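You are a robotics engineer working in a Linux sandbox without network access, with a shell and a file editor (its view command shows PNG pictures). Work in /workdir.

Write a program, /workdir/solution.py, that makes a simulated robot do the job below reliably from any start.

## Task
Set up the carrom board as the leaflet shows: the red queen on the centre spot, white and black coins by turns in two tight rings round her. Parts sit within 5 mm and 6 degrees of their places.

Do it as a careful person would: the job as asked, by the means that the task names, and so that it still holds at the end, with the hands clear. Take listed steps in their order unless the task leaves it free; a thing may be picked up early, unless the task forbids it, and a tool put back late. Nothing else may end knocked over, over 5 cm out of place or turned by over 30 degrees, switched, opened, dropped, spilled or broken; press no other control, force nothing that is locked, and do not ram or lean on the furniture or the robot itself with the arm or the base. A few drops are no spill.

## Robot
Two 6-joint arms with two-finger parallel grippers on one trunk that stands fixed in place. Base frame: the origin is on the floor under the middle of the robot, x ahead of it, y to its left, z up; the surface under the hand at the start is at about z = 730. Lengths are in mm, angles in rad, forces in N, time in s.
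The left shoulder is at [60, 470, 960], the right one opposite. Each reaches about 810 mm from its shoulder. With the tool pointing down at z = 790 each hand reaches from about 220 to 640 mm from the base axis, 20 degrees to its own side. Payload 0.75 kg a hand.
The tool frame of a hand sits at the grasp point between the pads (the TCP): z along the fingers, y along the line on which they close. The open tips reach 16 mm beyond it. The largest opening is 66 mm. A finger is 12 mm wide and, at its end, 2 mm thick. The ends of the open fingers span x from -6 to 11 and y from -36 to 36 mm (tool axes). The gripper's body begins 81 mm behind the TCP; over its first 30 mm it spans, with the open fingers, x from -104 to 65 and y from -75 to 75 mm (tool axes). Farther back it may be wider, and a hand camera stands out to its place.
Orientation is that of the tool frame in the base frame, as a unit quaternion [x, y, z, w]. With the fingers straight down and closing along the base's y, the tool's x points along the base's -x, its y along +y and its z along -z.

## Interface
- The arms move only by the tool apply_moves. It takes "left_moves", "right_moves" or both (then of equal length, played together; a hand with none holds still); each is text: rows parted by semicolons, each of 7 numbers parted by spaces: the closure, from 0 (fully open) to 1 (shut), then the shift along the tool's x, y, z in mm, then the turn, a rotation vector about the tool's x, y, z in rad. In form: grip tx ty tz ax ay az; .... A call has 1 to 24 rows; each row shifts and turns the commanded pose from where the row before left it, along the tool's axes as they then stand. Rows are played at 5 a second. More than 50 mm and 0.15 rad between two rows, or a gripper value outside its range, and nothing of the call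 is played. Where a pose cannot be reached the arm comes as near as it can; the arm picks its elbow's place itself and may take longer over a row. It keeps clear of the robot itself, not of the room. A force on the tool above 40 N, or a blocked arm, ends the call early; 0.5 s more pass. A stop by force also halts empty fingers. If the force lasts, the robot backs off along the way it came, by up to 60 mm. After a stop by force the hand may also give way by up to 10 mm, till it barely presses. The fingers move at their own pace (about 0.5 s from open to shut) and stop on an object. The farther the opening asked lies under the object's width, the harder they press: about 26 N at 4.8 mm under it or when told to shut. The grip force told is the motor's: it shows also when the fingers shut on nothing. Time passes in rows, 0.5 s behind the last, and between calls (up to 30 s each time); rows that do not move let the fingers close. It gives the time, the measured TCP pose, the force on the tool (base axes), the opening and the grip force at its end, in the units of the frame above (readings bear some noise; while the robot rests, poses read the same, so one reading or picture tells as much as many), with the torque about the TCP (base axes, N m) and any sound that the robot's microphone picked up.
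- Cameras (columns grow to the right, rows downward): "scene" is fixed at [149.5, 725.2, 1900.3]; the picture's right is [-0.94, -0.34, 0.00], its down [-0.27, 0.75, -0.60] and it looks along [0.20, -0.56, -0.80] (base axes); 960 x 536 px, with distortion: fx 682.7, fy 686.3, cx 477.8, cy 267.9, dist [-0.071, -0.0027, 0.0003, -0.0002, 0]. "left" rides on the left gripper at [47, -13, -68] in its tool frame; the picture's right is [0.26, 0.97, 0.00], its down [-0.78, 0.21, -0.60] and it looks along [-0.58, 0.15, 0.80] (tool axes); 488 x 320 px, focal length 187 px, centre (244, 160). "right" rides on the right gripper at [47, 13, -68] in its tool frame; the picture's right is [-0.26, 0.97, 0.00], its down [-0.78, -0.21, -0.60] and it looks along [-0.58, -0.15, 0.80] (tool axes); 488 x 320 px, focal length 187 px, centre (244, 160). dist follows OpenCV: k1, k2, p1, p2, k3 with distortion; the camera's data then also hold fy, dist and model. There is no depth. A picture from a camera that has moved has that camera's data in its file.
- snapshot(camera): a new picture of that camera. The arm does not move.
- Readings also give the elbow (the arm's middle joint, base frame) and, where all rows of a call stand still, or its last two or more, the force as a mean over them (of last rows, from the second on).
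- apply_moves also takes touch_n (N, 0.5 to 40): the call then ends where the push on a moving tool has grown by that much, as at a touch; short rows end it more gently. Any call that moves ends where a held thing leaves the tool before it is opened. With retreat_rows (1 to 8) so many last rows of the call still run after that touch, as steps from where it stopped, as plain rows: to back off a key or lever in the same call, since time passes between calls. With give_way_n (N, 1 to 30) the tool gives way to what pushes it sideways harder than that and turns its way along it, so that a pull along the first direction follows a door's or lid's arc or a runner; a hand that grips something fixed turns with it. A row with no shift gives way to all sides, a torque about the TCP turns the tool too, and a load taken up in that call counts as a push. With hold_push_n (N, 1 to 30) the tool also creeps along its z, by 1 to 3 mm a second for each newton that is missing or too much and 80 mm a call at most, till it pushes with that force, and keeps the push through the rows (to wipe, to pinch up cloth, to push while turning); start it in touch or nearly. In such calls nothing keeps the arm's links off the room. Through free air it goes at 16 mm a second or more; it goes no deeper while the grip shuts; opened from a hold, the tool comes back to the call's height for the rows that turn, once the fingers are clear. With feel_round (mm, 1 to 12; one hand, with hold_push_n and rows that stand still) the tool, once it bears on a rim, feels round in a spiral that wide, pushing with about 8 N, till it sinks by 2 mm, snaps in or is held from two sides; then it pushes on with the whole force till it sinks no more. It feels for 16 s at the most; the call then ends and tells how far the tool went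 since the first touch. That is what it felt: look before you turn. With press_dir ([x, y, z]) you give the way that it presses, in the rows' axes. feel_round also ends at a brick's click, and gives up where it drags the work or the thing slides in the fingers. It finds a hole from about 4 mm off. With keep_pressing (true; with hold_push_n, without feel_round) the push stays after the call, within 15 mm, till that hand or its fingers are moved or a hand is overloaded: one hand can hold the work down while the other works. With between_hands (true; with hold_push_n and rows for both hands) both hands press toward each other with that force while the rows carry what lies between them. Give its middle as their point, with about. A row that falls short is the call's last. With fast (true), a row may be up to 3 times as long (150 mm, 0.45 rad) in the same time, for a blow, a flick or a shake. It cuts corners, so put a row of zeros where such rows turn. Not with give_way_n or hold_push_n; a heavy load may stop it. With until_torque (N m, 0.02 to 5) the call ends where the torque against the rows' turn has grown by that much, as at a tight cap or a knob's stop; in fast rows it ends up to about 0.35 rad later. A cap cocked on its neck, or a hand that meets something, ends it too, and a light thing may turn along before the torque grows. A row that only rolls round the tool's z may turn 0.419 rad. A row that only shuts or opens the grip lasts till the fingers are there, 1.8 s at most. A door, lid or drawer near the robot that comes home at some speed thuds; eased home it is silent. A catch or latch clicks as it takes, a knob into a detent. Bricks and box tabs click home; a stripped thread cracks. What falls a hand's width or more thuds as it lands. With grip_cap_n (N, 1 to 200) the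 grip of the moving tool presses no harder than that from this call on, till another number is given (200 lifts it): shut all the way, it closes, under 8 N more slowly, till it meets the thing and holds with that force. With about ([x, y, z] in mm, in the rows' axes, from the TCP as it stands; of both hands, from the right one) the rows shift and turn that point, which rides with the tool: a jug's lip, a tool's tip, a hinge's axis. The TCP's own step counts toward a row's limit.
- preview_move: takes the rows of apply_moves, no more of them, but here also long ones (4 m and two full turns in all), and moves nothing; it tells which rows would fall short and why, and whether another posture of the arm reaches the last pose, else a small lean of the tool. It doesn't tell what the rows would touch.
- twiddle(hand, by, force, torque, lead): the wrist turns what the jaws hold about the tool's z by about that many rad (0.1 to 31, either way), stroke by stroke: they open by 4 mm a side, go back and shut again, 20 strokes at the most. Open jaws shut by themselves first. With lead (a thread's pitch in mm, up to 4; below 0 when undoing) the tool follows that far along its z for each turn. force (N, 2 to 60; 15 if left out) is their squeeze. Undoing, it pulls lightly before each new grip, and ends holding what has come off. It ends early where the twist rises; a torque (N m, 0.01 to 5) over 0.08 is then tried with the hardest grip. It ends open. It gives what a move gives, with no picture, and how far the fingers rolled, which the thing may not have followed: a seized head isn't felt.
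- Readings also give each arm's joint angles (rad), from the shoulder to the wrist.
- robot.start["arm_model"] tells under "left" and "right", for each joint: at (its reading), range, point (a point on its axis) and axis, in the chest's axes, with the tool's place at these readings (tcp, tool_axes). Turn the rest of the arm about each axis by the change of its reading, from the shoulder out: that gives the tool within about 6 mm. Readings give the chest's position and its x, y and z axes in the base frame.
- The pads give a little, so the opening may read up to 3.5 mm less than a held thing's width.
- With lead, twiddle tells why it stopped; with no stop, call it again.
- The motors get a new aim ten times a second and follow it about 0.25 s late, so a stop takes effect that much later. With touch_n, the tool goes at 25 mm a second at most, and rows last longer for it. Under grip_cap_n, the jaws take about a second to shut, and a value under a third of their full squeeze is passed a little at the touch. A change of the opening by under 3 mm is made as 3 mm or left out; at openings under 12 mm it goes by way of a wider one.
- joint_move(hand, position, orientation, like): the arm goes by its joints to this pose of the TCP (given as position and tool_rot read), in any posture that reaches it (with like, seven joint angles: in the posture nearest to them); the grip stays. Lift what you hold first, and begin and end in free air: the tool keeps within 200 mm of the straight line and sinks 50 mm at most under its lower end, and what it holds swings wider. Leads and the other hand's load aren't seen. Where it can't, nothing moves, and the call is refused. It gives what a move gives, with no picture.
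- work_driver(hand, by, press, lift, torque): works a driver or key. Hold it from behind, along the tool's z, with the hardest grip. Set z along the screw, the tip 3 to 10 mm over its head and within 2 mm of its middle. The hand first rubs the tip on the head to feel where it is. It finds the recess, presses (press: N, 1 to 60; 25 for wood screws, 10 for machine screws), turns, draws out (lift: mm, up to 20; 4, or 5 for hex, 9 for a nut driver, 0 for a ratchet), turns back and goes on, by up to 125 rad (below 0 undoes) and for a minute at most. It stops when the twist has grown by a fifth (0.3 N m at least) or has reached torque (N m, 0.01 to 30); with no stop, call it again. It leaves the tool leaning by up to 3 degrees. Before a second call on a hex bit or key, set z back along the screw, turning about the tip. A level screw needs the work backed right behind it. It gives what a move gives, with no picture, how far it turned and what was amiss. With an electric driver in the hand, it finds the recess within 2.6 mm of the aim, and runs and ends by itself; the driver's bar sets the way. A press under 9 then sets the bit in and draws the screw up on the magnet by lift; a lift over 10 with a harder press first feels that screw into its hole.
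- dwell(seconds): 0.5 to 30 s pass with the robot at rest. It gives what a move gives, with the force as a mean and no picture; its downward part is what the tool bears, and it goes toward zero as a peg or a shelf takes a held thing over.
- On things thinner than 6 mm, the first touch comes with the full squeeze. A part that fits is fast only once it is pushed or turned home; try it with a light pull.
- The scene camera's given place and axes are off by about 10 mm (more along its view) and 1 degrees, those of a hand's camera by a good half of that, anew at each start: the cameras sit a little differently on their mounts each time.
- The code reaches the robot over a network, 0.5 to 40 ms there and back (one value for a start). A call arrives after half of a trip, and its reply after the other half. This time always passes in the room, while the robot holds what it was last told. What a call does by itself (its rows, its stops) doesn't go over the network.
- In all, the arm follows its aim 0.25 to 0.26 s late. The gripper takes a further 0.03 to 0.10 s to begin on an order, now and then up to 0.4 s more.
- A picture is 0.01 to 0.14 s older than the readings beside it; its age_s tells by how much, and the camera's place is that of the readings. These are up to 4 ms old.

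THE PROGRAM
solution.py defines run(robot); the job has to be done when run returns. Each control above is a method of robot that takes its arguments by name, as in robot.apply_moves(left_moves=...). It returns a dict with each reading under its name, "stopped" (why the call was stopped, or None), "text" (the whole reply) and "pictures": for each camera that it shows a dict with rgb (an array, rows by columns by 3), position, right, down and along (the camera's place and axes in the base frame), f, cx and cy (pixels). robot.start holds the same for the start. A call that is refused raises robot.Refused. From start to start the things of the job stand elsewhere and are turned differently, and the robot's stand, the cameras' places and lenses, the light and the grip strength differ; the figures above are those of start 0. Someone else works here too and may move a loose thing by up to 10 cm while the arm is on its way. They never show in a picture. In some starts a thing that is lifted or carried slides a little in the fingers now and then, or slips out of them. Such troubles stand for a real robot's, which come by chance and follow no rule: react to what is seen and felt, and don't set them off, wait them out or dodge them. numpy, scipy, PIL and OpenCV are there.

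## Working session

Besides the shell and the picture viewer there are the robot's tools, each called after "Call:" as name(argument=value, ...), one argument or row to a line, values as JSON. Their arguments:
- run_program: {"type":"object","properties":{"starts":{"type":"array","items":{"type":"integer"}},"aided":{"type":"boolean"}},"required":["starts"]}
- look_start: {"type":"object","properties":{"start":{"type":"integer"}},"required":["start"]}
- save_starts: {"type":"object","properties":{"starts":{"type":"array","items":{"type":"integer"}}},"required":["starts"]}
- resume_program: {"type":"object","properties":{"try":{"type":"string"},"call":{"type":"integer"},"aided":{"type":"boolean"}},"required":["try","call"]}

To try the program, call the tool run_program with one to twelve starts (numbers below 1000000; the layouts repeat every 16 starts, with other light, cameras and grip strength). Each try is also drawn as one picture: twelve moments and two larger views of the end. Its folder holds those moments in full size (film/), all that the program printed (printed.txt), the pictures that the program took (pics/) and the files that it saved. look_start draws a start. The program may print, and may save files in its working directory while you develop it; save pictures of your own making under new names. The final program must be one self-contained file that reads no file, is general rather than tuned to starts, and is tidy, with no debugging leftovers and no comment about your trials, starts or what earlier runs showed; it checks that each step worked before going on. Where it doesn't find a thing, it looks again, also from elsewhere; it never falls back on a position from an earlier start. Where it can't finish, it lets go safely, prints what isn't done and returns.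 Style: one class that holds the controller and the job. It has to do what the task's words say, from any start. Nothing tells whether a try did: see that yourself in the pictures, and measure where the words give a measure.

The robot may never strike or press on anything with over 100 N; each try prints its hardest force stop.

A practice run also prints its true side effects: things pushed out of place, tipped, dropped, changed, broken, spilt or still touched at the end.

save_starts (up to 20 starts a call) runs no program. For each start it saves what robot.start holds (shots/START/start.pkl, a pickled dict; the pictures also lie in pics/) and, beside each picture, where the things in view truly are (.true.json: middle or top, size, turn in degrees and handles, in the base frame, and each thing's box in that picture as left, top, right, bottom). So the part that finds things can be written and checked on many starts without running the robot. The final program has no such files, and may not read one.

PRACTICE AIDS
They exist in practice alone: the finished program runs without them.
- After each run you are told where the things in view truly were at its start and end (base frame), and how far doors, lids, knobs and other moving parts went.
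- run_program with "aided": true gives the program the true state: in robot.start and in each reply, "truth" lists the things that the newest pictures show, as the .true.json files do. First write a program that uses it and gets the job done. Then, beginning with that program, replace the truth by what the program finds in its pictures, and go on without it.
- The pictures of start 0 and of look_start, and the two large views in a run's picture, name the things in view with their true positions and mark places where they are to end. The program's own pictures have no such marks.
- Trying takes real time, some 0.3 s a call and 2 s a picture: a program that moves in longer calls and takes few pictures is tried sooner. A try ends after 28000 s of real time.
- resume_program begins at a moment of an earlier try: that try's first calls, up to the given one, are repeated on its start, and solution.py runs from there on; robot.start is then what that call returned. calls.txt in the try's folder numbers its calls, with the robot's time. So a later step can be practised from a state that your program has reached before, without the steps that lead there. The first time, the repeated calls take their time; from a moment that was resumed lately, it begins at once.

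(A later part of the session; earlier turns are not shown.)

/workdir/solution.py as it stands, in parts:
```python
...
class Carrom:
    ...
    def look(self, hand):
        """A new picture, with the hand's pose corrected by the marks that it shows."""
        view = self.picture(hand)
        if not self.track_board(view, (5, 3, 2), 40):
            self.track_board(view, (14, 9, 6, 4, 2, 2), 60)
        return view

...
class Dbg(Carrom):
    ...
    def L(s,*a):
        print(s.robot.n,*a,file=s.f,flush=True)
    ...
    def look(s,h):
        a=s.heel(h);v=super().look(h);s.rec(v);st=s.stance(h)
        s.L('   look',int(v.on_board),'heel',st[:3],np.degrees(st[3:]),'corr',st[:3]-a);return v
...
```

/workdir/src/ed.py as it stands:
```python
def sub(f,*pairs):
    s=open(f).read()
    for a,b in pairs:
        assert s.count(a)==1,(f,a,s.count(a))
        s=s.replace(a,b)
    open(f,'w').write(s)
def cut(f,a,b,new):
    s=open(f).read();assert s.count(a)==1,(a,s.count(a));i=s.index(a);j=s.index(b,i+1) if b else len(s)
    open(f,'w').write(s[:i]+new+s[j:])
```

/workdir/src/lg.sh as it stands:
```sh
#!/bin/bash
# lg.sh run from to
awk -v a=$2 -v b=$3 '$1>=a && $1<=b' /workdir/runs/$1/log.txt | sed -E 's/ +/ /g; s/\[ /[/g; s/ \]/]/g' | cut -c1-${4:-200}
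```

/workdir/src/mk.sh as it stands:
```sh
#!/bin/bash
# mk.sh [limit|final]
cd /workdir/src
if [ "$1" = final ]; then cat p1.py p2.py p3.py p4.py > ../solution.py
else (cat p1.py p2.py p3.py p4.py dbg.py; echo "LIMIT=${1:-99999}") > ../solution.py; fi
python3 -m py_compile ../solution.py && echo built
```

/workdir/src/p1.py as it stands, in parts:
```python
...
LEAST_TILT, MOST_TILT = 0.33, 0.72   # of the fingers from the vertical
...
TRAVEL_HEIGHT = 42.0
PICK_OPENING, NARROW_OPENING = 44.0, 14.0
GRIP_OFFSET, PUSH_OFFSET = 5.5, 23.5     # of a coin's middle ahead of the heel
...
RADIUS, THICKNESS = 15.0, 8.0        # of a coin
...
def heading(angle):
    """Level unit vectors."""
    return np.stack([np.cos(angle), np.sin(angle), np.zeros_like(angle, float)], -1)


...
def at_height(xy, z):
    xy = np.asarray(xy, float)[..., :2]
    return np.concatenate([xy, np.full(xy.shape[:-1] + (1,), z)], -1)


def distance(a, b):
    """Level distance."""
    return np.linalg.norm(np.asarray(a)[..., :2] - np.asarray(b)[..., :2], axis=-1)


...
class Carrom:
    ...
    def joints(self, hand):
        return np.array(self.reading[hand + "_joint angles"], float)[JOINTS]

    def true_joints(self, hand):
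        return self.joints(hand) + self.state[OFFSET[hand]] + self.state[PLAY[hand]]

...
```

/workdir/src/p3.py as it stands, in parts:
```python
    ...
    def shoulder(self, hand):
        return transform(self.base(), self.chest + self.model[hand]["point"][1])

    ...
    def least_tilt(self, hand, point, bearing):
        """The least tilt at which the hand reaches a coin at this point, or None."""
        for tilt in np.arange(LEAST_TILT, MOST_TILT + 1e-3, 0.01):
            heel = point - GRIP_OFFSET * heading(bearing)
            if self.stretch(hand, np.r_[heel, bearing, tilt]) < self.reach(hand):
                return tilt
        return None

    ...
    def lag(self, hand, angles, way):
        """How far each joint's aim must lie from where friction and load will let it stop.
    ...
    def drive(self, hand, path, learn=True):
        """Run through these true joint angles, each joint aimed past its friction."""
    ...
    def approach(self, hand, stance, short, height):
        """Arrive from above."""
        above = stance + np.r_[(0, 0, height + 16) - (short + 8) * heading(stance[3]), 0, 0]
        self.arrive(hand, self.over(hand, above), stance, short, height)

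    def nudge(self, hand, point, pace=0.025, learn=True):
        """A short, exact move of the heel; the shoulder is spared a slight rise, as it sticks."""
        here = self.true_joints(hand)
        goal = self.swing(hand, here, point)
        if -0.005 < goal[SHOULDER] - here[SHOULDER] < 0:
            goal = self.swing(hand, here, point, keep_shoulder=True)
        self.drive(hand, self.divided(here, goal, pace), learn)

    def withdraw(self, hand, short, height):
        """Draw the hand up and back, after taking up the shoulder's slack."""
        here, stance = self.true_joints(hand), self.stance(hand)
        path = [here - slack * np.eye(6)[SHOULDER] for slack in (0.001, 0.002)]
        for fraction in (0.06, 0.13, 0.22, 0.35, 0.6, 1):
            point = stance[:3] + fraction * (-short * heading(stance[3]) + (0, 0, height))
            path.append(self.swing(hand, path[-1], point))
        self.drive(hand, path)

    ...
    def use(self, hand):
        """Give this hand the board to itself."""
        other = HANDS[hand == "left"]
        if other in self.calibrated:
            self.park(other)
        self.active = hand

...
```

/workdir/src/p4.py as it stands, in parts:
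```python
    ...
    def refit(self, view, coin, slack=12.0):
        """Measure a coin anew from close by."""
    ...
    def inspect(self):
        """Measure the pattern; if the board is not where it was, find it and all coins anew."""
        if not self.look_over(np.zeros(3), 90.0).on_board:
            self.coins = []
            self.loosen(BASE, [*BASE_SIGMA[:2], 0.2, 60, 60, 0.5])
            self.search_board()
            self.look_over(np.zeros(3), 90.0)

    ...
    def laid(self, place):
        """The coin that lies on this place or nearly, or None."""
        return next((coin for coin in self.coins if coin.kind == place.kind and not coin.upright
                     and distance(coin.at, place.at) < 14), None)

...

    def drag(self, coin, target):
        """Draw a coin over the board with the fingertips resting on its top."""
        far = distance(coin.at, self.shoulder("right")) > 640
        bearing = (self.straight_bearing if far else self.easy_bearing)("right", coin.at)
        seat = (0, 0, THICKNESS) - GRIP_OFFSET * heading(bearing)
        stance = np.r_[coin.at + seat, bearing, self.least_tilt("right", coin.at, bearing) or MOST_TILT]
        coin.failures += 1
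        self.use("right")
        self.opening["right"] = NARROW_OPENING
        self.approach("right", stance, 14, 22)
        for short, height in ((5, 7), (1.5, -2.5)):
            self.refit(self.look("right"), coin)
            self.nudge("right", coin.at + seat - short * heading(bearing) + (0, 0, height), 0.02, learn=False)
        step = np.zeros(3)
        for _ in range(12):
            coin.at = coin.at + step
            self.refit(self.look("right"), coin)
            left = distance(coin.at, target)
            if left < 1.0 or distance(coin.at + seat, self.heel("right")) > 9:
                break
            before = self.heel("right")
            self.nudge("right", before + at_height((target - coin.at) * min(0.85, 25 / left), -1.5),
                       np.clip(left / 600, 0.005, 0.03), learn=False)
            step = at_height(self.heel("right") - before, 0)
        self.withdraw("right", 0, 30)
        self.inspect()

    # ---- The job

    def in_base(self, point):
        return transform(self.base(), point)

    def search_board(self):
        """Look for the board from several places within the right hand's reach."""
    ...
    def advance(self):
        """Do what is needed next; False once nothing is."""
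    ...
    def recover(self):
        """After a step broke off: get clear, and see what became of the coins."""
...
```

```bash
cd /workdir/src; cp p4.py old/p4_c.py; cat > e1.py <<'EOF'
from ed import *
cut('p4.py','    def drag(self, coin, target):','    # ---- The job','''    def drag(self, coin, target):
        """Draw a coin over the board with the fingertips resting on its top."""
        far = distance(coin.at, self.shoulder("right")) > 640
        bearing = (self.straight_bearing if far else self.easy_bearing)("right", coin.at)
        seat = (0, 0, THICKNESS) - GRIP_OFFSET * heading(bearing)
        stance = np.r_[coin.at + seat, bearing, self.least_tilt("right", coin.at, bearing) or MOST_TILT]
        coin.failures += 1
        self.use("right")
        self.opening["right"] = DRAG_OPENING
        self.approach("right", stance, 12, 22)
        for short, height in ((3, 7), (1, 3), (0, -3)):
            self.refit(self.look("right"), coin)
            self.nudge("right", coin.at + seat - short * heading(bearing) + (0, 0, height), 0.02, learn=False)
        heights = []
        for _ in range(14):
            view = self.look("right")
            heel = self.heel("right")
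            heights.append(heel[2])
            fits = self.find_coins(view, heel - seat, 9, 0.0)
            seat = heel - fits[0].at if fits else seat
            coin.at = at_height(heel - seat, coin.at[2])
            left = distance(coin.at, target)
            if left < 1.0 or distance(seat, (0, 0)) > 12:
                break
            step = (target - coin.at) * min(0.9, 25 / left)
            depth = min(0.3 + 0.15 * left, 4.0)
            self.nudge("right", at_height(heel + step, min(heights[0], THICKNESS - 1) - depth),
                       np.clip(left / 600, 0.005, 0.03), learn=False)
        self.relax("right")
        self.withdraw("right", 0, 30)
        self.inspect()

''')
sub('p3.py',('''    def withdraw(self, hand, short, height):''','''    def relax(self, hand):
        """Let the joints stop pulling, or the hand would spring aside as it leaves what it touches."""
        self.way[hand] = np.zeros(6)
        self.aim[hand] = self.joints(hand) + self.lag(hand, self.true_joints(hand), self.way[hand])
        self.drive(hand, [self.true_joints(hand)])

    def withdraw(self, hand, short, height):'''))
sub('p1.py',('PICK_OPENING, NARROW_OPENING = 44.0, 14.0','PICK_OPENING, NARROW_OPENING, DRAG_OPENING = 44.0, 14.0, 5.0'))
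EOF
python3 e1.py
cat > x_drag.py <<'EOF'

class Exp(Dbg):
    def find_coins(s,v,m,span,*a):
        F=super().find_coins(v,m,span,*a)
        if s.phase=='drag' and span==9:
            b=s.stance('right')[3]
            s.L('     under',*[(c.at,'rel',np.array([(c.at-s.heel('right'))@heading(b),(c.at-s.heel('right'))@heading(b+np.pi/2)]),'%.2f'%c.support) for c in F],'F',np.array(s.reading['right_contact_force']))
        return F
    def set_up(s):
        while not s.laid(s.places[0]): s.advance()
        rng=np.random.default_rng(1)
        for k in range(12):
            c=min(s.coins,key=lambda c:distance(c.at,(0,0)))
            r=[4,4,6,6,3,3,10,60,5,5,60,4][k]
            t=c.at+r*heading(rng.uniform(0,6.28))
            if r==60: t=np.array([[-20.,-20,0],[30,30,0]][k>8])
            a=c.at.copy();n=s.robot.n
            try: s.drag(c,t)
            except Interrupted as e: print(e);s.recover()
            c=min(s.coins,key=lambda c:distance(c.at,(0,0)))
            print(n,'want',(t-a)[:2],'err',(c.at-t)[:2],'calls',s.robot.n-n)
Dbg=Exp
EOF
./mk.sh 1100; cat x_drag.py >> ../solution.py; python3 -m py_compile ../solution.py
```

```text
built
```

Call:
run_program(
  starts=[16,19],
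  aided=true,
)

```text
start 16: the program ran to its end; ended at 317 s after 344 calls; force stops 0; side effects: none; picture: runs/017_start16/film.png
truly, at the start (base frame, mm): carrom board middle [539.0, -110.0, 744.0], turned -90.0 degrees; red queen middle [526.0, 281.0, 740.0], turned -3.0 degrees; white carrom coin middle [322.0, 228.0, 740.0], turned -3.0 degrees; white carrom coin middle [372.0, 230.0, 740.0], turned -3.0 degrees; white carrom coin middle [425.0, 226.0, 740.0], turned -3.0 degrees; white carrom coin middle [472.0, 226.0, 740.0], turned -3.0 degrees; white carrom coin middle [526.0, 220.0, 740.0], turned -3.0 degrees; white carrom coin middle [326.0, 289.0, 740.0], turned -3.0 degrees; white carrom coin middle [378.0, 287.0, 740.0], turned -3.0 degrees; white carrom coin middle [426.0, 283.0, 740.0], turned -3.0 degrees; white carrom coin middle [477.0, 283.0, 740.0], turned -3.0 degrees; black carrom coin middle [331.0, -532.0, 740.0], turned 6.0 degrees; black carrom coin middle [384.0, -524.0, 740.0], turned 6.0 degrees; black carrom coin middle [434.0, -518.0, 740.0], turned 6.0 degrees; black carrom coin middle [482.0, -511.0, 740.0], turned 6.0 degrees; black carrom coin middle [531.0, -507.0, 740.0], turned 6.0 degrees
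truly, at the end (base frame, mm): carrom board middle [540.0, -110.0, 744.0], turned -90.0 degrees; red queen middle [526.0, 281.0, 740.0], turned -3.0 degrees; white carrom coin middle [322.0, 228.0, 740.0], turned -3.0 degrees; white carrom coin middle [372.0, 230.0, 740.0], turned -3.0 degrees; white carrom coin middle [425.0, 226.0, 740.0], turned -3.0 degrees; white carrom coin middle [472.0, 226.0, 740.0], turned -3.0 degrees; white carrom coin middle [560.0, -88.0, 748.0], turned -43.0 degrees; white carrom coin middle [326.0, 289.0, 740.0], turned -3.0 degrees; white carrom coin middle [378.0, 287.0, 740.0], turned -3.0 degrees; white carrom coin middle [426.0, 283.0, 740.0], turned -3.0 degrees; white carrom coin middle [477.0, 283.0, 740.0], turned -3.0 degrees; black carrom coin middle [331.0, -532.0, 740.0], turned 6.0 degrees; black carrom coin middle [384.0, -524.0, 740.0], turned 6.0 degrees; black carrom coin middle [434.0, -518.0, 740.0], turned 6.0 degrees; black carrom coin middle [482.0, -511.0, 740.0], turned 6.0 degrees; black carrom coin middle [531.0, -507.0, 740.0], turned 6.0 degrees
112 want [-4.  -0.3] err [-0.3 -2.3] calls 16
128 want [ 3.8 -1.2] err [-0.6 -1.1] calls 20
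148 want [ 3.7  4.7] err [-1.8 -3.4] calls 14
162 want [ 5.7 -1.9] err [ 0.3 -2.1] calls 20
182 want [-1.1  2.8] err [-0.4 -2. ] calls 20
202 want [-2.7  1.4] err [-0.2 -1.6] calls 16
218 want [ 4.7 -8.8] err [ 0.  -1.1] calls 28
246 want [-58.9 -56.7] err [-0.7 -1.1] calls 24
270 want [-4.8 -1.5] err [ 0.8 -0.5] calls 18
288 want [ 4.9  0.9] err [ 1.2 -2. ] calls 20
308 want [ 48.5  54.2] err [-5.8 -6.3] calls 18
326 want [-3.9 -0.9] err [ 0.1 -0.8] calls 18
calls 344 real 195 err - - - - - - - - - - - - - - - - - - - | search49 search52 search58 drag112 drag128 drag148 drag162 drag182 drag202 drag218 drag246 drag270 drag288 drag308 drag326

start 19: the program ran to its end; ended at 307 s after 335 calls; force stops 0; side effects: none; picture: runs/017_start19/film.png
truly, at the start (base frame, mm): carrom board middle [538.0, -97.0, 744.0], turned -90.0 degrees; red queen middle [550.0, 295.0, 740.0], turned -3.0 degrees; white carrom coin middle [345.0, 243.0, 740.0], turned -3.0 degrees; white carrom coin middle [396.0, 244.0, 740.0], turned -3.0 degrees; white carrom coin middle [449.0, 240.0, 740.0], turned -3.0 degrees; white carrom coin middle [496.0, 240.0, 740.0], turned -3.0 degrees; white carrom coin middle [549.0, 234.0, 740.0], turned -3.0 degrees; white carrom coin middle [350.0, 304.0, 740.0], turned -3.0 degrees; white carrom coin middle [402.0, 301.0, 740.0], turned -3.0 degrees; white carrom coin middle [450.0, 297.0, 740.0], turned -3.0 degrees; white carrom coin middle [501.0, 297.0, 740.0], turned -3.0 degrees; black carrom coin middle [327.0, -482.0, 740.0], turned -1.0 degrees; black carrom coin middle [381.0, -481.0, 740.0], turned -1.0 degrees; black carrom coin middle [431.0, -481.0, 740.0], turned -1.0 degrees; black carrom coin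 middle [479.0, -480.0, 740.0], turned -1.0 degrees; black carrom coin middle [529.0, -483.0, 740.0], turned -1.0 degrees
truly, at the end (base frame, mm): carrom board middle [538.0, -97.0, 744.0], turned -90.0 degrees; red queen middle [550.0, 295.0, 740.0], turned -3.0 degrees; white carrom coin middle [345.0, 243.0, 740.0], turned -3.0 degrees; white carrom coin middle [396.0, 244.0, 740.0], turned -3.0 degrees; white carrom coin middle [350.0, 304.0, 740.0], turned -3.0 degrees; white carrom coin middle [402.0, 301.0, 740.0], turned -3.0 degrees; white carrom coin middle [450.0, 297.0, 740.0], turned -3.0 degrees; white carrom coin middle [569.0, -40.0, 748.0], turned -40.0 degrees; black carrom coin middle [327.0, -482.0, 740.0], turned -1.0 degrees; black carrom coin middle [381.0, -481.0, 740.0], turned -1.0 degrees; black carrom coin middle [431.0, -481.0, 740.0], turned -1.0 degrees; black carrom coin middle [479.0, -480.0, 740.0], turned -1.0 degrees; black carrom coin middle [529.0, -483.0, 740.0], turned -1.0 degrees; black carrom coin middle [331.0, -424.0, 740.0], turned -1.0 degrees; black carrom coin middle [379.0, -421.0, 740.0], turned -1.0 degrees; black carrom coin middle [431.0, -422.0, 740.0], turned -1.0 degrees
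98 want [-4.  -0.3] err [ 2.6 -0. ] calls 20
118 want [ 3.8 -1.2] err [-2.3 -1.2] calls 30
148 want [ 3.7  4.7] err [-3.2 -4.2] calls 14
162 want [ 5.7 -1.9] err [-4.7  1. ] calls 24
186 want [-1.1  2.8] err [ 0.3 -1.7] calls 24
a white coin is no longer where it was seen
210 want [-2.7  1.4] err [ 2.8 -1.4] calls 11
221 want [ 4.7 -8.8] err [-6.1 15. ] calls 34
255 want [-50.1 -79.2] err [-0.3  0.6] calls 24
a white coin is no longer where it was seen
279 want [-4.8 -1.5] err [ 54.   79.8] calls 7
286 want [ 4.9  0.9] err [-3.2 -0.9] calls 22
308 want [ -0.6 -28.9] err [ 0.8 -0.4] calls 20
a white coin is no longer where it was seen
328 want [-3.9 -0.9] err [  3.7  27.9] calls 7
calls 335 real 183 err w3.3 - - - - - - - - - - - - - - - - - - | search49 search56 drag98 drag118 drag148 drag162 drag186 drag210 recover216 drag221 drag255 drag279 recover281 drag286 drag308 drag328 recover330
```

```bash
cd /workdir; src/lg.sh 017_start16 112 182 170 | grep -v -E "STATE|seen"; echo; src/lg.sh 017_start19 186 232 170 | grep -v -E "STATE"
```

```text
112 look 1 heel [-14.2 -20. 89.4] [60.1 18.8] corr [-0.5 0.8 -0.2]
112 DRAG white [31.7 53.7 0.] [27.7 53.4 0.]
113 drive r 10 goal [19.9 40.8 30.] err [-0.4 -1.1 -1.] dq [80 368 -513 -128 159 372] lag [1 -7 -13 3 1 1]
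114 look 1 heel [20.1 39.2 29.] [47.8 15.6] corr [0.6 -0.4 0.]
114 coin [31.3 53.6 0.1] rel [18.2 1.4 -28.9] sup 0.58
115 drive r 4 goal [25.6 47.3 15.1] err [-1.8 -0.1 -2.5] dq [5 28 0 0 -71 0] lag [1 -13 1 3 -16 -2]
116 look 1 heel [24.3 46.5 12.3] [47.9 17.4] corr [0.5 -0.7 -0.2]
116 coin [31.4 54.5 0.] rel [10.8 0.1 -12.3] sup 0.33
117 drive r 2 goal [27.1 49.7 11.] err [0.3 -0.4 -0.3] dq [2 4 0 0 -24 0] lag [3 -13 3 3 -10 -2]
118 look 1 heel [27.1 49.6 11.3] [47.9 18.5] corr [-0.2 0.2 0.6]
118 coin [31.6 54.7 0.] rel [6.8 0.1 -11.3] sup 0.30
119 drive r 1 goal [27.9 50.6 5.] err [-0.7 0.2 1.] dq [1 11 0 0 -18 0] lag [2 -5 -1 3 -9 -2]
120 look 1 heel [27.6 50.4 6.7] [47.9 18.9] corr [0.4 -0.4 0.7]
120 under (array([31.4, 55.3, -0.]), 'rel', array([6.2, 0.5]), '0.23') F [1.4 -0.3 6.2]
121 drive r 3 goal [24.3 48.7 5.6] err [1.7 0.7 0.4] dq [1 0 0 0 17 0] lag [2 -11 1 5 8 0]
122 look 1 heel [26.1 49.4 6.5] [48. 18.3] corr [0.1 0. 0.5]
122 under (array([30.3, 54.4, 0.]), 'rel', array([6.5, 0.2]), '0.28') F [12.3 8.6 3.4]
123 drive r 3 goal [23.8 48.6 5.8] err [-0.4 -0.6 0.6] dq [1 0 0 0 11 0] lag [3 -9 1 3 1 0]
124 look 1 heel [23.6 47.7 6.5] [48.1 17.5] corr [0.1 -0.2 0.1]
124 under (array([27.8, 52.7, 0.]), 'rel', array([6.6, 0.2]), '0.25') F [-10.8 -9. 5.1]
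125 drive r 1 goal [23.6 47.7 6.5] err [-0.3 0.5 -0.] dq [0 0 0 0 0 0] lag [-1 -12 -6 0 -1 0]
126 drive r 8 goal [23.2 48.2 36.5] err [-1.6 -2.4 -5.4] dq [-1 -51 0 0 48 0] lag [-2 -60 -3 0 -5 -1]
127 drive r 7 goal [-13.2 -21.2 90.] err [3. -1.4 2.] dq [-87 -375 524 126 -147 -373] lag [1 -48 7 6 -7 -5]
128 look 1 heel [-10.9 -21.9 91.2] [59.9 19.1] corr [-0.7 0.7 -0.7]
128 DRAG white [27.4 51.2 0.] [31.2 49.9 0.]
129 drive r 8 goal [15.7 38.2 30.] err [-0.4 -1. -1.3] dq [86 343 -457 -125 134 371] lag [3 0 -30 -2 17 4]
130 look 1 heel [15.8 37. 29.1] [47.9 16.1] corr [0.6 -0.2 0.4]
130 coin [27.3 51. 0.] rel [18.1 0.9 -29.] sup 0.55
131 drive r 4 goal [21.5 44.7 15.] err [0.7 1.4 1.4] dq [5 29 0 0 -71 0] lag [3 -8 -8 -1 -14 3]
132 look 1 heel [22.7 46. 16.4] [48. 18.6] corr [0.5 -0.1 -0.]
132 coin [27.3 50.9 -0.] rel [6.7 -0.2 -16.4] sup 0.25
133 drive r 1 goal [22.9 46.1 11.] err [1.5 1.8 1.6] dq [0 10 0 0 -10 0] lag [0 -6 -6 -3 -2 6]
134 look 1 heel [24.3 47.6 12.5] [48.1 19.2] corr [-0.1 -0.3 -0.1]
134 coin [27.5 52.5 0.] rel [5.8 1. -12.5] sup 0.25
135 drive r 1 goal [23.8 48.5 5.] err [0.9 -0.6 1.3] dq [2 13 0 0 -14 0] lag [4 -3 -6 -3 -6 6]
136 look 1 heel [24.7 47.8 6.6] [48. 19.3] corr [-0. -0.1 0.3]
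136 under (array([27.4, 52.8, 0.]), 'rel', array([5.6, 1.3]), '0.20') F [-5.4 -3.7 7.]
137 drive r 1 goal [28.1 45.2 5.6] err [-2.6 2.9 1.] dq [-6 2 0 0 -7 0] lag [-8 -1 -6 -1 -9 5]
138 look 1 heel [25.3 47.7 6.5] [48. 19.4] corr [-0.2 -0.3 -0.1]
138 under (array([28.6, 52.7, 0.]), 'rel', array([5.9, 0.9]), '0.22') F [-17.9 -11.1 8.7]
139 drive r 1 goal [27.7 45.2 5.7] err [0.6 1.2 0.6] dq [-5 1 0 0 -3 0] lag [-8 -1 -6 1 -5 -2]
140 look 1 heel [28.3 46.6 6.5] [47.4 19.8] corr [0. 0.1 0.1]
140 under F [-20.3 -13.3 7.2]
141 drive r 2 goal [28. 45.1 6.1] err [0.3 1.2 0.5] dq [-2 0 0 0 6 0] lag [-9 -7 -5 2 8 -2]
142 look 1 heel [28.4 46.4 6.5] [47.4 19.8] corr [0.1 0.2 -0.1]
142 under (array([31.6, 51.5, 0.]), 'rel', array([5.8, 1.1]), '0.20') F [12.4 12.9 4.2]
143 drive r 2 goal [28.1 45.1 6.1] err [0.2 0.7 0.9] dq [-1 0 0 0 5 0] lag [-9 -7 -3 1 8 -2]
144 look 1 heel [28.1 45.2 6.4] [47.3 19.5] corr [-0.1 -0.5 -0.5]
144 under (array([30.7, 50.3, 0.]), 'rel', array([5.5, 1.6]), '0.18') F [-2.7 -0.1 3.9]
145 drive r 1 goal [28.1 45.2 6.4] err [-0.3 0.6 0.9] dq [0 0 0 0 0 0] lag [0 -11 -4 0 -5 -1]
146 drive r 8 goal [27.8 45.8 37.3] err [-0.5 -3.1 -0.6] dq [-1 -52 0 0 49 0] lag [0 -47 -15 0 3 0]
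147 drive r 6 goal [-13.2 -21.2 90.] err [0.1 2.1 0.1] dq [-77 -335 455 121 -76 -370] lag [-5 -50 7 2 -2 -10]
148 look 1 heel [-13.7 -19.4 89.2] [59.9 18.9] corr [-0.5 -0.2 -0.8]
148 DRAG white [30.7 48.8 0.1] [34.4 53.5 0.1]
149 drive r 10 goal [18.8 35.9 30.1] err [-0.1 -1.3 -1.1] dq [74 346 -469 -127 140 367] lag [4 -7 -14 0 0 0]
150 look 1 heel [19. 35.2 29.9] [47.3 15.8] corr [0.2 0.6 1.]
150 coin [30.5 49. 0.1] rel [18. 0.8 -29.8] sup 0.57
151 drive r 4 goal [24.8 42.8 15.1] err [-0.7 0.3 -1.9] dq [5 30 0 0 -72 0] lag [2 -10 -2 2 -8 -3]
152 look 1 heel [24.2 42.6 12.8] [47.4 17.9] corr [0.1 -0.5 -0.4]
152 coin [30.8 49.5 0.] rel [9.5 -0.1 -12.8] sup 0.23
153 drive r 1 goal [26.3 44.7 11.] err [0.3 0.7 -0.5] dq [1 5 0 0 -19 0] lag [2 -11 0 2 -5 -3]
154 look 1 heel [26.4 45.1 9.6] [47.4 18.7] corr [-0.3 -0.3 -0.9]
154 coin [31. 50. 0.] rel [6.7 -0.1 -9.6] sup 0.27
155 drive r 1 goal [27.2 46. 5.] err [-0.6 -0.6 0.9] dq [0 9 0 0 -14 0] lag [3 -9 3 2 -15 -3]
156 look 1 heel [26.8 45.7 6.5] [47.4 18.8] corr [0.1 0.4 0.6]
156 under (array([31.7, 50.7, 0.]), 'rel', array([7. , -0.2]), '0.23') F [-19.7 -14.2 5.8]
157 drive r 4 goal [29.2 48.2 5.7] err [0.2 -0.6 0.8] dq [1 3 0 0 -20 0] lag [4 -7 5 1 -14 -3]
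158 look 1 heel [29.5 47.8 6.6] [47.3 19.7] corr [0. 0.2 0.1]
158 under F [1.1 0.4 6.1]
159 drive r 1 goal [29.5 47.8 6.6] err [-0.6 -0.1 -0.2] dq [0 0 0 0 0 0] lag [0 -11 -6 0 -4 -2]
160 drive r 8 goal [28.9 47.7 36.4] err [0.1 -0.7 1.1] dq [-1 -52 0 0 49 0] lag [-3 -48 -11 2 5 -4]
161 drive r 6 goal [-13.2 -21.2 90.] err [-1.5 -1. -1.1] dq [-81 -347 480 124 -80 -376] lag [-2 -41 -13 -2 6 3]
162 look 1 heel [-15.6 -21.7 87.9] [60.2 19.1] corr [-0.9 0.5 -1.]
162 DRAG white [32.6 50.1 0.] [38.3 48.2 0.]
163 drive r 10 goal [20.7 37.3 30.] err [-0.7 0.1 0.2] dq [77 367 -516 -133 165 381] lag [1 0 -25 0 11 4]
164 look 1 heel [20.7 37.3 31.2] [47.7 16.1] corr [0.7 -0.1 0.9]
164 coin [32.3 50.6 0.1] rel [17.7 0.4 -31.1] sup 0.50
165 drive r 4 goal [26.6 44.3 15.1] err [1.4 -0.2 2.6] dq [4 32 0 0 -73 0] lag [3 -1 -13 2 -7 1]
166 look 1 heel [28.6 43.8 18.1] [47.6 18.6] corr [0.7 -0.3 0.4]
166 coin [32.5 50.6 0.] rel [7.6 1.8 -18.1] sup 0.25
167 drive r 1 goal [28. 45.8 11.] err [0.4 0.6 -0.2] dq [3 13 0 0 -16 0] lag [3 -3 -13 2 -1 1]
168 look 1 heel [29.1 46.3 11.5] [47.6 19.1] corr [0.6 -0.1 0.7]
168 coin [32.5 51.5 0.] rel [6.2 1. -11.5] sup 0.27
169 drive r 1 goal [28.8 47.5 5.] err [-0.2 -0.8 1.4] dq [2 12 0 0 -14 0] lag [5 0 -13 0 -8 3]
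170 look 1 heel [28.6 46.6 6.5] [47.7 19.1] corr [-0. -0.1 0.]
170 under (array([33.1, 52. , 0.]), 'rel', array([7. , 0.3]), '0.27') F [-20.5 -16.3 7.9]
171 drive r 1 goal [33.3 43.2 5.2] err [0.7 2. 1.1] dq [-8 3 0 0 -10 0] lag [-3 -3 -4 -1 -8 5]
172 look 1 heel [33.5 45.6 6.5] [47.3 19.8] corr [-0.5 0.3 0.1]
172 under (array([35.8, 51. , -0.]), 'rel', array([5.6, 2.]), '0.18') F [-17.6 -12.1 6.5]
173 drive r 1 goal [35.7 43. 5.6] err [0.1 1.6 1.1] dq [-5 2 0 0 -2 0] lag [-5 -2 -4 -3 -5 7]
174 look 1 heel [36. 43.7 6.5] [47.2 20.] corr [0.2 -0.9 -0.2]
174 under (array([38.7, 49.4, 0.]), 'rel', array([6. , 1.9]), '0.22') F [-4.6 -2.2 5.4]
175 drive r 1 goal [35.6 42.7 6.] err [1.3 0.6 0.3] dq [-1 0 0 0 4 0] lag [-4 -3 -3 -1 8 5]
176 look 1 heel [36.3 43.5 6.2] [47. 20.] corr [-0.6 0.2 -0.2]
176 under (array([39. , 49.1, 0.]), 'rel', array([6. , 1.9]), '0.18') F [5.3 6.5 5.]
177 drive r 2 goal [35.6 42.6 5.8] err [-0.5 -0.5 0.4] dq [0 0 0 0 5 0] lag [-4 -8 -3 -1 1 1]
178 look 1 heel [35.3 42.3 6.4] [46.8 19.6] corr [0.3 0.2 0.2]
178 under (array([38., 48., 0.]), 'rel', array([5.9, 1.9]), '0.20') F [-17.4 -11.9 4.3]
179 drive r 1 goal [35.3 42.3 6.4] err [-0. -1.2 0.2] dq [0 0 0 0 0 0] lag [2 -10 -5 0 -5 1]
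180 drive r 8 goal [35.3 41.2 36.6] err [-1.2 -1.9 -1.8] dq [-1 -51 0 0 48 0] lag [-2 -51 -8 7 -2 -7]
181 drive r 6 goal [-13.2 -21.2 90.] err [0.5 -0.8 -0.4] dq [-68 -361 501 129 -101 -376] lag [-1 -47 1 3 -5 -7]
182 look 1 heel [-14. -21.2 88.7] [59.9 18.8] corr [-1.2 0.9 -0.9]
182 DRAG white [38.5 46.1 0.] [37.4 48.9 0.]

186 look 1 heel [-13.6 -20.1 89.5] [59.6 18.8] corr [-0.9 0.5 -0.6]
186 seen w32.2,51.9,0(0.6)
186 DRAG white [32.2 51.9 0.] [31.1 54.7 0.]
187 drive r 9 goal [20.6 38.9 30.] err [0.3 -0.7 -1.1] dq [71 366 -508 -108 132 331] lag [1 -7 -19 6 7 -2]
188 look 1 heel [21.8 38.2 29.3] [48.2 17.6] corr [0.9 0.1 0.3]
188 coin [32.1 52.1 0.] rel [17.3 1.6 -29.2] sup 0.63
189 drive r 4 goal [26.5 45.8 15.] err [-0.7 0.8 -3.2] dq [5 28 0 0 -67 0] lag [2 -20 9 2 -15 1]
190 look 1 heel [26. 46.4 12.] [48.5 19.5] corr [0.3 -0.2 0.2]
190 coin [32.5 52.4 0.] rel [8.7 -0.9 -12.] sup 0.43
191 drive r 1 goal [28.1 47.5 11.] err [-0. -1.4 0.1] dq [-1 3 0 0 -14 0] lag [-3 -17 9 4 -15 0]
192 look 1 heel [27.6 46.3 11.1] [48.3 19.8] corr [-0.5 0.2 -0.]
192 coin [32.6 52.5 0.] rel [7.9 0.4 -11.1] sup 0.37
193 drive r 2 goal [28.9 48.4 5.] err [1.5 0.3 3.2] dq [1 12 0 0 -23 0] lag [3 -8 9 8 -8 -2]
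194 look 1 heel [29.6 48.5 7.2] [48.3 20.6] corr [-0.8 -0.2 -1.]
194 under F [6. 4.8 6.1]
195 drive r 1 goal [27.7 50.4 6.2] err [1.8 -1.1 1.2] dq [4 1 0 0 0 0] lag [7 -6 7 2 -1 1]
196 look 1 heel [29.7 48.7 7.] [48.4 20.7] corr [0.2 -0.6 -0.5]
196 under F [-15.2 -13.7 7.3]
197 drive r 1 goal [27.7 50.4 6.3] err [1.6 -2.3 -0.4] dq [4 1 0 0 1 0] lag [10 -7 7 6 3 0]
198 look 1 heel [29.3 48.7 6.8] [48.4 20.6] corr [0. 0.5 0.9]
198 under F [-12.8 -13.2 6.3]
199 drive r 1 goal [27.6 50.4 6.3] err [1.1 -1.3 0.3] dq [4 1 0 0 0 0] lag [10 -7 9 8 1 -2]
200 look 1 heel [28.9 48.9 6.9] [48.4 20.5] corr [0.1 -0.2 0.4]
200 under F [-1.4 -4.5 6.8]
201 drive r 1 goal [27.6 50.4 6.4] err [0.6 -1. 0.2] dq [3 1 0 0 -1 0] lag [12 -6 9 4 -10 3]
202 look 1 heel [28.2 49.6 7.] [48.6 20.5] corr [-0. 0.2 0.4]
202 under F [-20.6 -18.9 8.1]
203 drive r 1 goal [27.5 50.5 6.5] err [0.9 -0.8 0.5] dq [2 1 0 0 -1 0] lag [13 -5 10 4 -11 3]
204 look 1 heel [28.1 49.9 6.9] [48.6 20.5] corr [-0.3 0.2 -0.]
204 under F [-15.3 -14.6 8.4]
205 drive r 1 goal [27.5 50.5 6.5] err [0. 0.2 0.4] dq [1 1 0 0 -1 0] lag [12 -4 10 4 -11 3]
206 look 1 heel [27.9 50.2 7.] [48.7 20.5] corr [0.4 -0.5 0.1]
206 under F [-15.6 -16.7 9.]
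207 drive r 1 goal [27.9 50.2 7.] err [0.5 1.2 -0.1] dq [0 0 0 0 0 0] lag [-1 -20 8 3 -8 -1]
208 drive r 8 goal [28.4 51.3 36.9] err [-1.3 -2.2 -1.4] dq [-1 -51 0 0 48 0] lag [-2 -55 1 3 -1 -1]
209 drive r 7 goal [-13.3 -21.2 90.] err [0.9 0.1 -0.3] dq [-78 -377 538 107 -107 -325] lag [-2 -54 8 2 -5 -3]
210 look 1 heel [-12.8 -20.7 90.1] [59.3 19.] corr [-0.4 0.4 0.4]
210 seen w31.4,53.1,0(0.6)
210 DRAG white [31.4 53.1 0.] [28.8 54.4 0.]
211 drive r 9 goal [19.8 40. 30.] err [-0.4 0.3 -1.9] dq [74 369 -513 -107 138 328] lag [1 -7 -20 0 9 2]
212 look 1 heel [20.2 40.2 28.5] [48.4 17.7] corr [0.8 -0.1 0.3]
212 coin [31.3 53.3 0.1] rel [17.2 0.4 -28.4] sup 0.67
213 drive r 4 goal [25.6 46.9 15.1] err [-1. -0.4 -3.4] dq [4 27 0 0 -66 0] lag [0 -17 2 8 -14 -5]
214 look 1 heel [24.7 45.9 11.3] [48.3 19.3] corr [0. -0.6 -0.4]
214 coin [31.6 53.5 0.] rel [10.2 -0.1 -11.3] sup 0.53
215 drive r 2 goal [27.2 48.7 11.] err [-0.1 0.6 0.3] dq [1 3 0 0 -21 0] lag [1 -21 14 3 -19 -5]
216 look 1 heel [27. 48.8 10.2] [48.2 20.] corr [-0.2 -0.5 -1.1]
216 RECOVER
217 drive r 8 goal [27. 48.8 42.] err [-3.1 -3.6 -4.4] dq [-1 -54 0 0 50 0] lag [-3 -57 0 4 -3 -5]
218 drive r 5 goal [14.4 27.3 110.] err [-2.5 0.7 -1.2] dq [-32 -164 75 64 115 -228] lag [-8 -52 -4 8 5 -10]
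219 look 1 heel [11.5 28.6 109.6] [58.9 18.7] corr [-0.4 0.7 0.8]
219 seen w31.4,52.9,0(0.9)
220 drive r 5 goal [-13.3 -21.1 90.] err [-0.8 0.7 0.6] dq [-49 -196 438 43 -235 -110] lag [-6 -51 8 4 -12 -2]
221 look 1 heel [-14.3 -20.4 90.4] [59.6 18.8] corr [-0.2 -0. -0.2]
221 seen w31.6,53.0,-0(0.6)
221 DRAG white [31.6 53. -0.] [36.2 44.2 -0.]
222 drive r 9 goal [19.9 40. 30.] err [1. 0.6 0.6] dq [71 371 -514 -105 133 329] lag [2 -13 -2 3 -5 -3]
223 look 1 heel [20.8 40.2 29.5] [48.3 17.4] corr [-0.2 -0.3 -1.1]
223 coin [31.3 53.3 0.1] rel [16.8 0.7 -29.4] sup 0.65
224 drive r 4 goal [25.7 46.9 15.1] err [-1. -0.4 -2.6] dq [4 28 0 0 -65 0] lag [1 -16 11 7 -11 -6]
225 look 1 heel [25.4 46.6 13.3] [48.4 19.3] corr [0.7 0. 0.8]
225 coin [31.5 53.4 0.] rel [9.2 -0.1 -13.2] sup 0.52
226 drive r 1 goal [27.2 48.5 11.] err [-1.8 -0.7 -4.1] dq [1 5 0 0 -18 0] lag [2 -25 23 3 -21 -6]
227 look 1 heel [25.4 48. 7.4] [48.3 19.3] corr [0.1 0.3 0.5]
227 coin [31.9 53.8 0.] rel [8.6 -1. -7.3] sup 0.35
228 drive r 2 goal [28.2 49.7 5.] err [-1.7 -0.4 1.8] dq [0 6 0 0 -22 0] lag [-5 -15 20 0 -20 -1]
229 look 1 heel [26.6 49. 6.9] [48.5 19.8] corr [0. -0.3 0.1]
229 under F [-11.2 -6.6 8.2]
230 drive r 1 goal [32. 41. 5.] err [-4.6 7.1 1.8] dq [-15 3 0 0 2 0] lag [-16 -7 11 -7 7 1]
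231 look 1 heel [26.8 48.7 6.7] [48.3 20.] corr [-0.6 0.6 -0.1]
231 under F [4.2 7.7 5.9]
232 drive r 1 goal [32. 40.9 5.1] err [-3.2 3.2 1.9] dq [-14 2 0 0 2 0] lag [-17 -5 13 -9 -1 1]
```

```bash
cd /workdir/src; cat ds.py; cat t13.py; cat t12.py; cat t7.py
```

```text
import sys
sys.argv=sys.argv[:1]+sys.argv[1:]
exec(open('/workdir/src/pic.py').read().split("if __name__")[0])
KIND={'white carrom coin':'white','black carrom coin':'black','red queen':'red'}
def truth(v):
    T=v['truth'] or []
    b=[t for t in T if t['name']=='carrom board']
    if not b: return None
    o=np.array(b[0]['centre']);R=turn([0,0,-np.radians(b[0]['yaw']+90)])
    return [(KIND[t['name']],R@(np.array(t['centre'])-o)-(0,0,4),t.get('tilt',0)) for t in T if t['name'] in KIND]
def patch(view,at,half=24,step=0.4):
    s=np.arange(-half,half,step);g=at_height(np.stack(np.meshgrid(s,s),-1)+at[:2],at[2]+7.3)
    px=project(view,view.camera,g)
    return np.uint8(np.clip(sample(view.image,px)-4,0,255)*(0.4+0.6*sample(view.clear,px))[...,None])
exec(open('ds.py').read())
import multiprocessing as mp,collections
def one(a):
    run,k,v=a;T=truth(v);kind,at,_=v['refit']
    c,view=replay(run,v);coin=new_coin(kind,at.copy(),1);c.last_seen={}
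    W=np.array([a for kk,a,t in T or [] if kk==kind]+[(999,999,0)]);w=W[distance(W,at).argmin()]
    try: c.refit(view,coin);ok=True
    except Interrupted: ok=False
    return dict(run=run,n=k,kind=kind,ok=ok,near=distance(w,at),err=coin.at-w,board=v['on'] and abs(w[2])<1,phase=v['phase'],patch=patch(view,at_height(at,c.floor_level(at))),z=coin.at[2],hz=transform(v['tool'],HEEL)[2])
J=[]
for run in sys.argv[1:] or ('014_start3','016_start2','016_start6','016_start8','016_start9'):
    V=views(run);J+=[(run,k,V[k]) for k in V if 'refit' in V[k]]
with mp.Pool(2) as p: R=p.map(one,J,8)
print(sorted(collections.Counter((r['phase'],r['kind'],r['ok']) for r in R).items()))
for ph in('pick','lay','drag'):
  for kind in('white','black','red'):
    E=np.array([r['err'] for r in R if r['ok'] and r['kind']==kind and r['board'] and r['near']<12 and r['phase']==ph])
    if len(E): print(ph,kind,len(E),E.mean(0),E.std(0),np.percentile(np.hypot(*E[:,:2].T),[50,90,99,100]))
def lab(r):
    im=r['patch'].copy();cv2.putText(im,'%s %s %.0f'%(r['phase'],r['kind'][0],r['near']),(2,12),0,0.4,(0,255,255));cv2.putText(im,'%s %d'%(r['run'][2]+'_'+r['run'][9:],r['n']),(2,116),0,0.4,(0,255,255));return im
B=[r for r in R if not r['ok']];B.sort(key=lambda r:r['phase'])
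sheet([lab(r) for r in B[-84:]],14)
exec(open('t11.py').read().replace("__name__=='__main__'","0"))
import collections
def acc(r,least):
    f=r['f'];k=r['kind']
    stand={'white':f.side>0.06 and f.groove>0.03,'red':f.rrim>0.18,'black':f.w70>0.3}[k]
    return f.agree>=least and f.frac>(0.42 if stand else 0.68)
for least in (12,16,20):
    G=collections.defaultdict(list)
    for r in R:
        if r['tag']=='ok' and r['vis']>=33: G[(r['kind'],r['run'],r['n'],*np.round(r['at'][:2]/15))].append(acc(r,least))
    print(least,sorted(collections.Counter((k[0],any(v)) for k,v in G.items()).items()),collections.Counter(r['kind'] for r in R if r['tag']=='false' and acc(r,least)))
B=[r for r in R if r['tag']=='false' and acc(r,16)]
def lab(r):
    im=r['patch'].copy();cv2.putText(im,'%s%d %d/%d %d'%(r['kind'][0],r['face'],r['agree'],r['vis'],r['rng']),(2,12),0,0.4,(0,255,255));cv2.putText(im,'%s %d'%(r['run'][9:],r['n']),(2,116),0,0.4,(0,255,255));return im
sheet([lab(r) for r in sorted(B,key=lambda r:r['kind'])[:112]],14)
exec(open('ds.py').read())
import multiprocessing as mp,collections
def one(a):
    run,k,v=a;T=truth(v)
    if not T: return []
    c,view=replay(run,v)
    mid=at_height(transform(v['tool'],HEEL)+20*heading(np.arctan2(v['tool'][0,1],-v['tool'][1,1])),0)
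    F=c.find_coins(view,mid,165);out=[]
    full={kind:sum(t[0]==kind for t in T)==n for kind,n in(('white',9),('red',1),('black',9))}
    for coin in F:
        W=np.array([a for kind,a,t in T if kind==coin.kind]+[(999,999,0)]);d=distance(W,coin.at);w=W[d.argmin()]
        tol=4 if v['on'] and abs(w[2])<1 else 14
        tag='ok' if d.min()<tol else 'false' if full[coin.kind] or any(distance(a,coin.at)<20 for _,a,_ in T) or k>58 and not any(distance(a,coin.at)<10 and kk==coin.kind for kk,a in v['coins']) else 'unk'
        if tag=='false' and v['held']==coin.kind and distance(coin.at,mid)<40: tag='unk'
        out.append(dict(tag=tag,kind=coin.kind,run=run,n=k,at=coin.at,err=coin.at-w,sup=coin.support,patch=patch(view,coin.at) if tag=='false' else None,board=v['on'] and abs(w[2])<1,rng=np.linalg.norm(coin.at-view.camera[:3,3])))
    for kind,w,t in T:
        vis=sample(view.clear,c.rings(view,w,[14.3])).mean()
        if vis>0.55 and t<10 and w[2]<2 and distance(w,mid)<150 and not any(distance(w,o.at)<14 and o.kind==kind for o in F): out.append(dict(tag='miss',kind=kind,run=run,n=k,at=w,sup=vis,patch=patch(view,w),rng=np.linalg.norm(w-view.camera[:3,3])))
    return out
J=[]
for run in sys.argv[1:] or ('014_start3','016_start2','016_start6','016_start8','016_start9'):
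    V=views(run);J+=[(run,k,V[k]) for k in V if k>50]
J=[j for i,j in enumerate(J) if j[2]['phase'] in('inspect','search','recover') or i%3==0]
with mp.Pool(2) as p: R=sum(p.map(one,J,8),[])
print(len(J),sorted(collections.Counter((r['kind'],r['tag']) for r in R).items()))
for kind in('white','black','red'):
    E=np.array([r['err'] for r in R if r['tag']=='ok' and r['kind']==kind and r['board']]);print(kind,len(E),E.mean(0),E.std(0),np.percentile(np.hypot(*E[:,:2].T),[50,90,99,100]))
def lab(r):
    im=r['patch'].copy();cv2.putText(im,'%s%s %.1f %d'%(r['tag'][0],r['kind'][0],r['sup'],r['rng']),(2,12),0,0.4,(0,255,255));cv2.putText(im,'%s %d'%(r['run'][2]+'_'+r['run'][9:],r['n']),(2,116),0,0.4,(0,255,255));return im
rng=np.random.default_rng(0);B=[]
for tag in('false','miss'):
    X=[r for r in R if r['tag']==tag];B+=sorted([X[k] for k in rng.permutation(len(X))[:56]],key=lambda r:r['kind'])
if B: sheet([lab(r) for r in B],14)
pickle.dump(R,open('../tmp/r.pkl','wb'))
```

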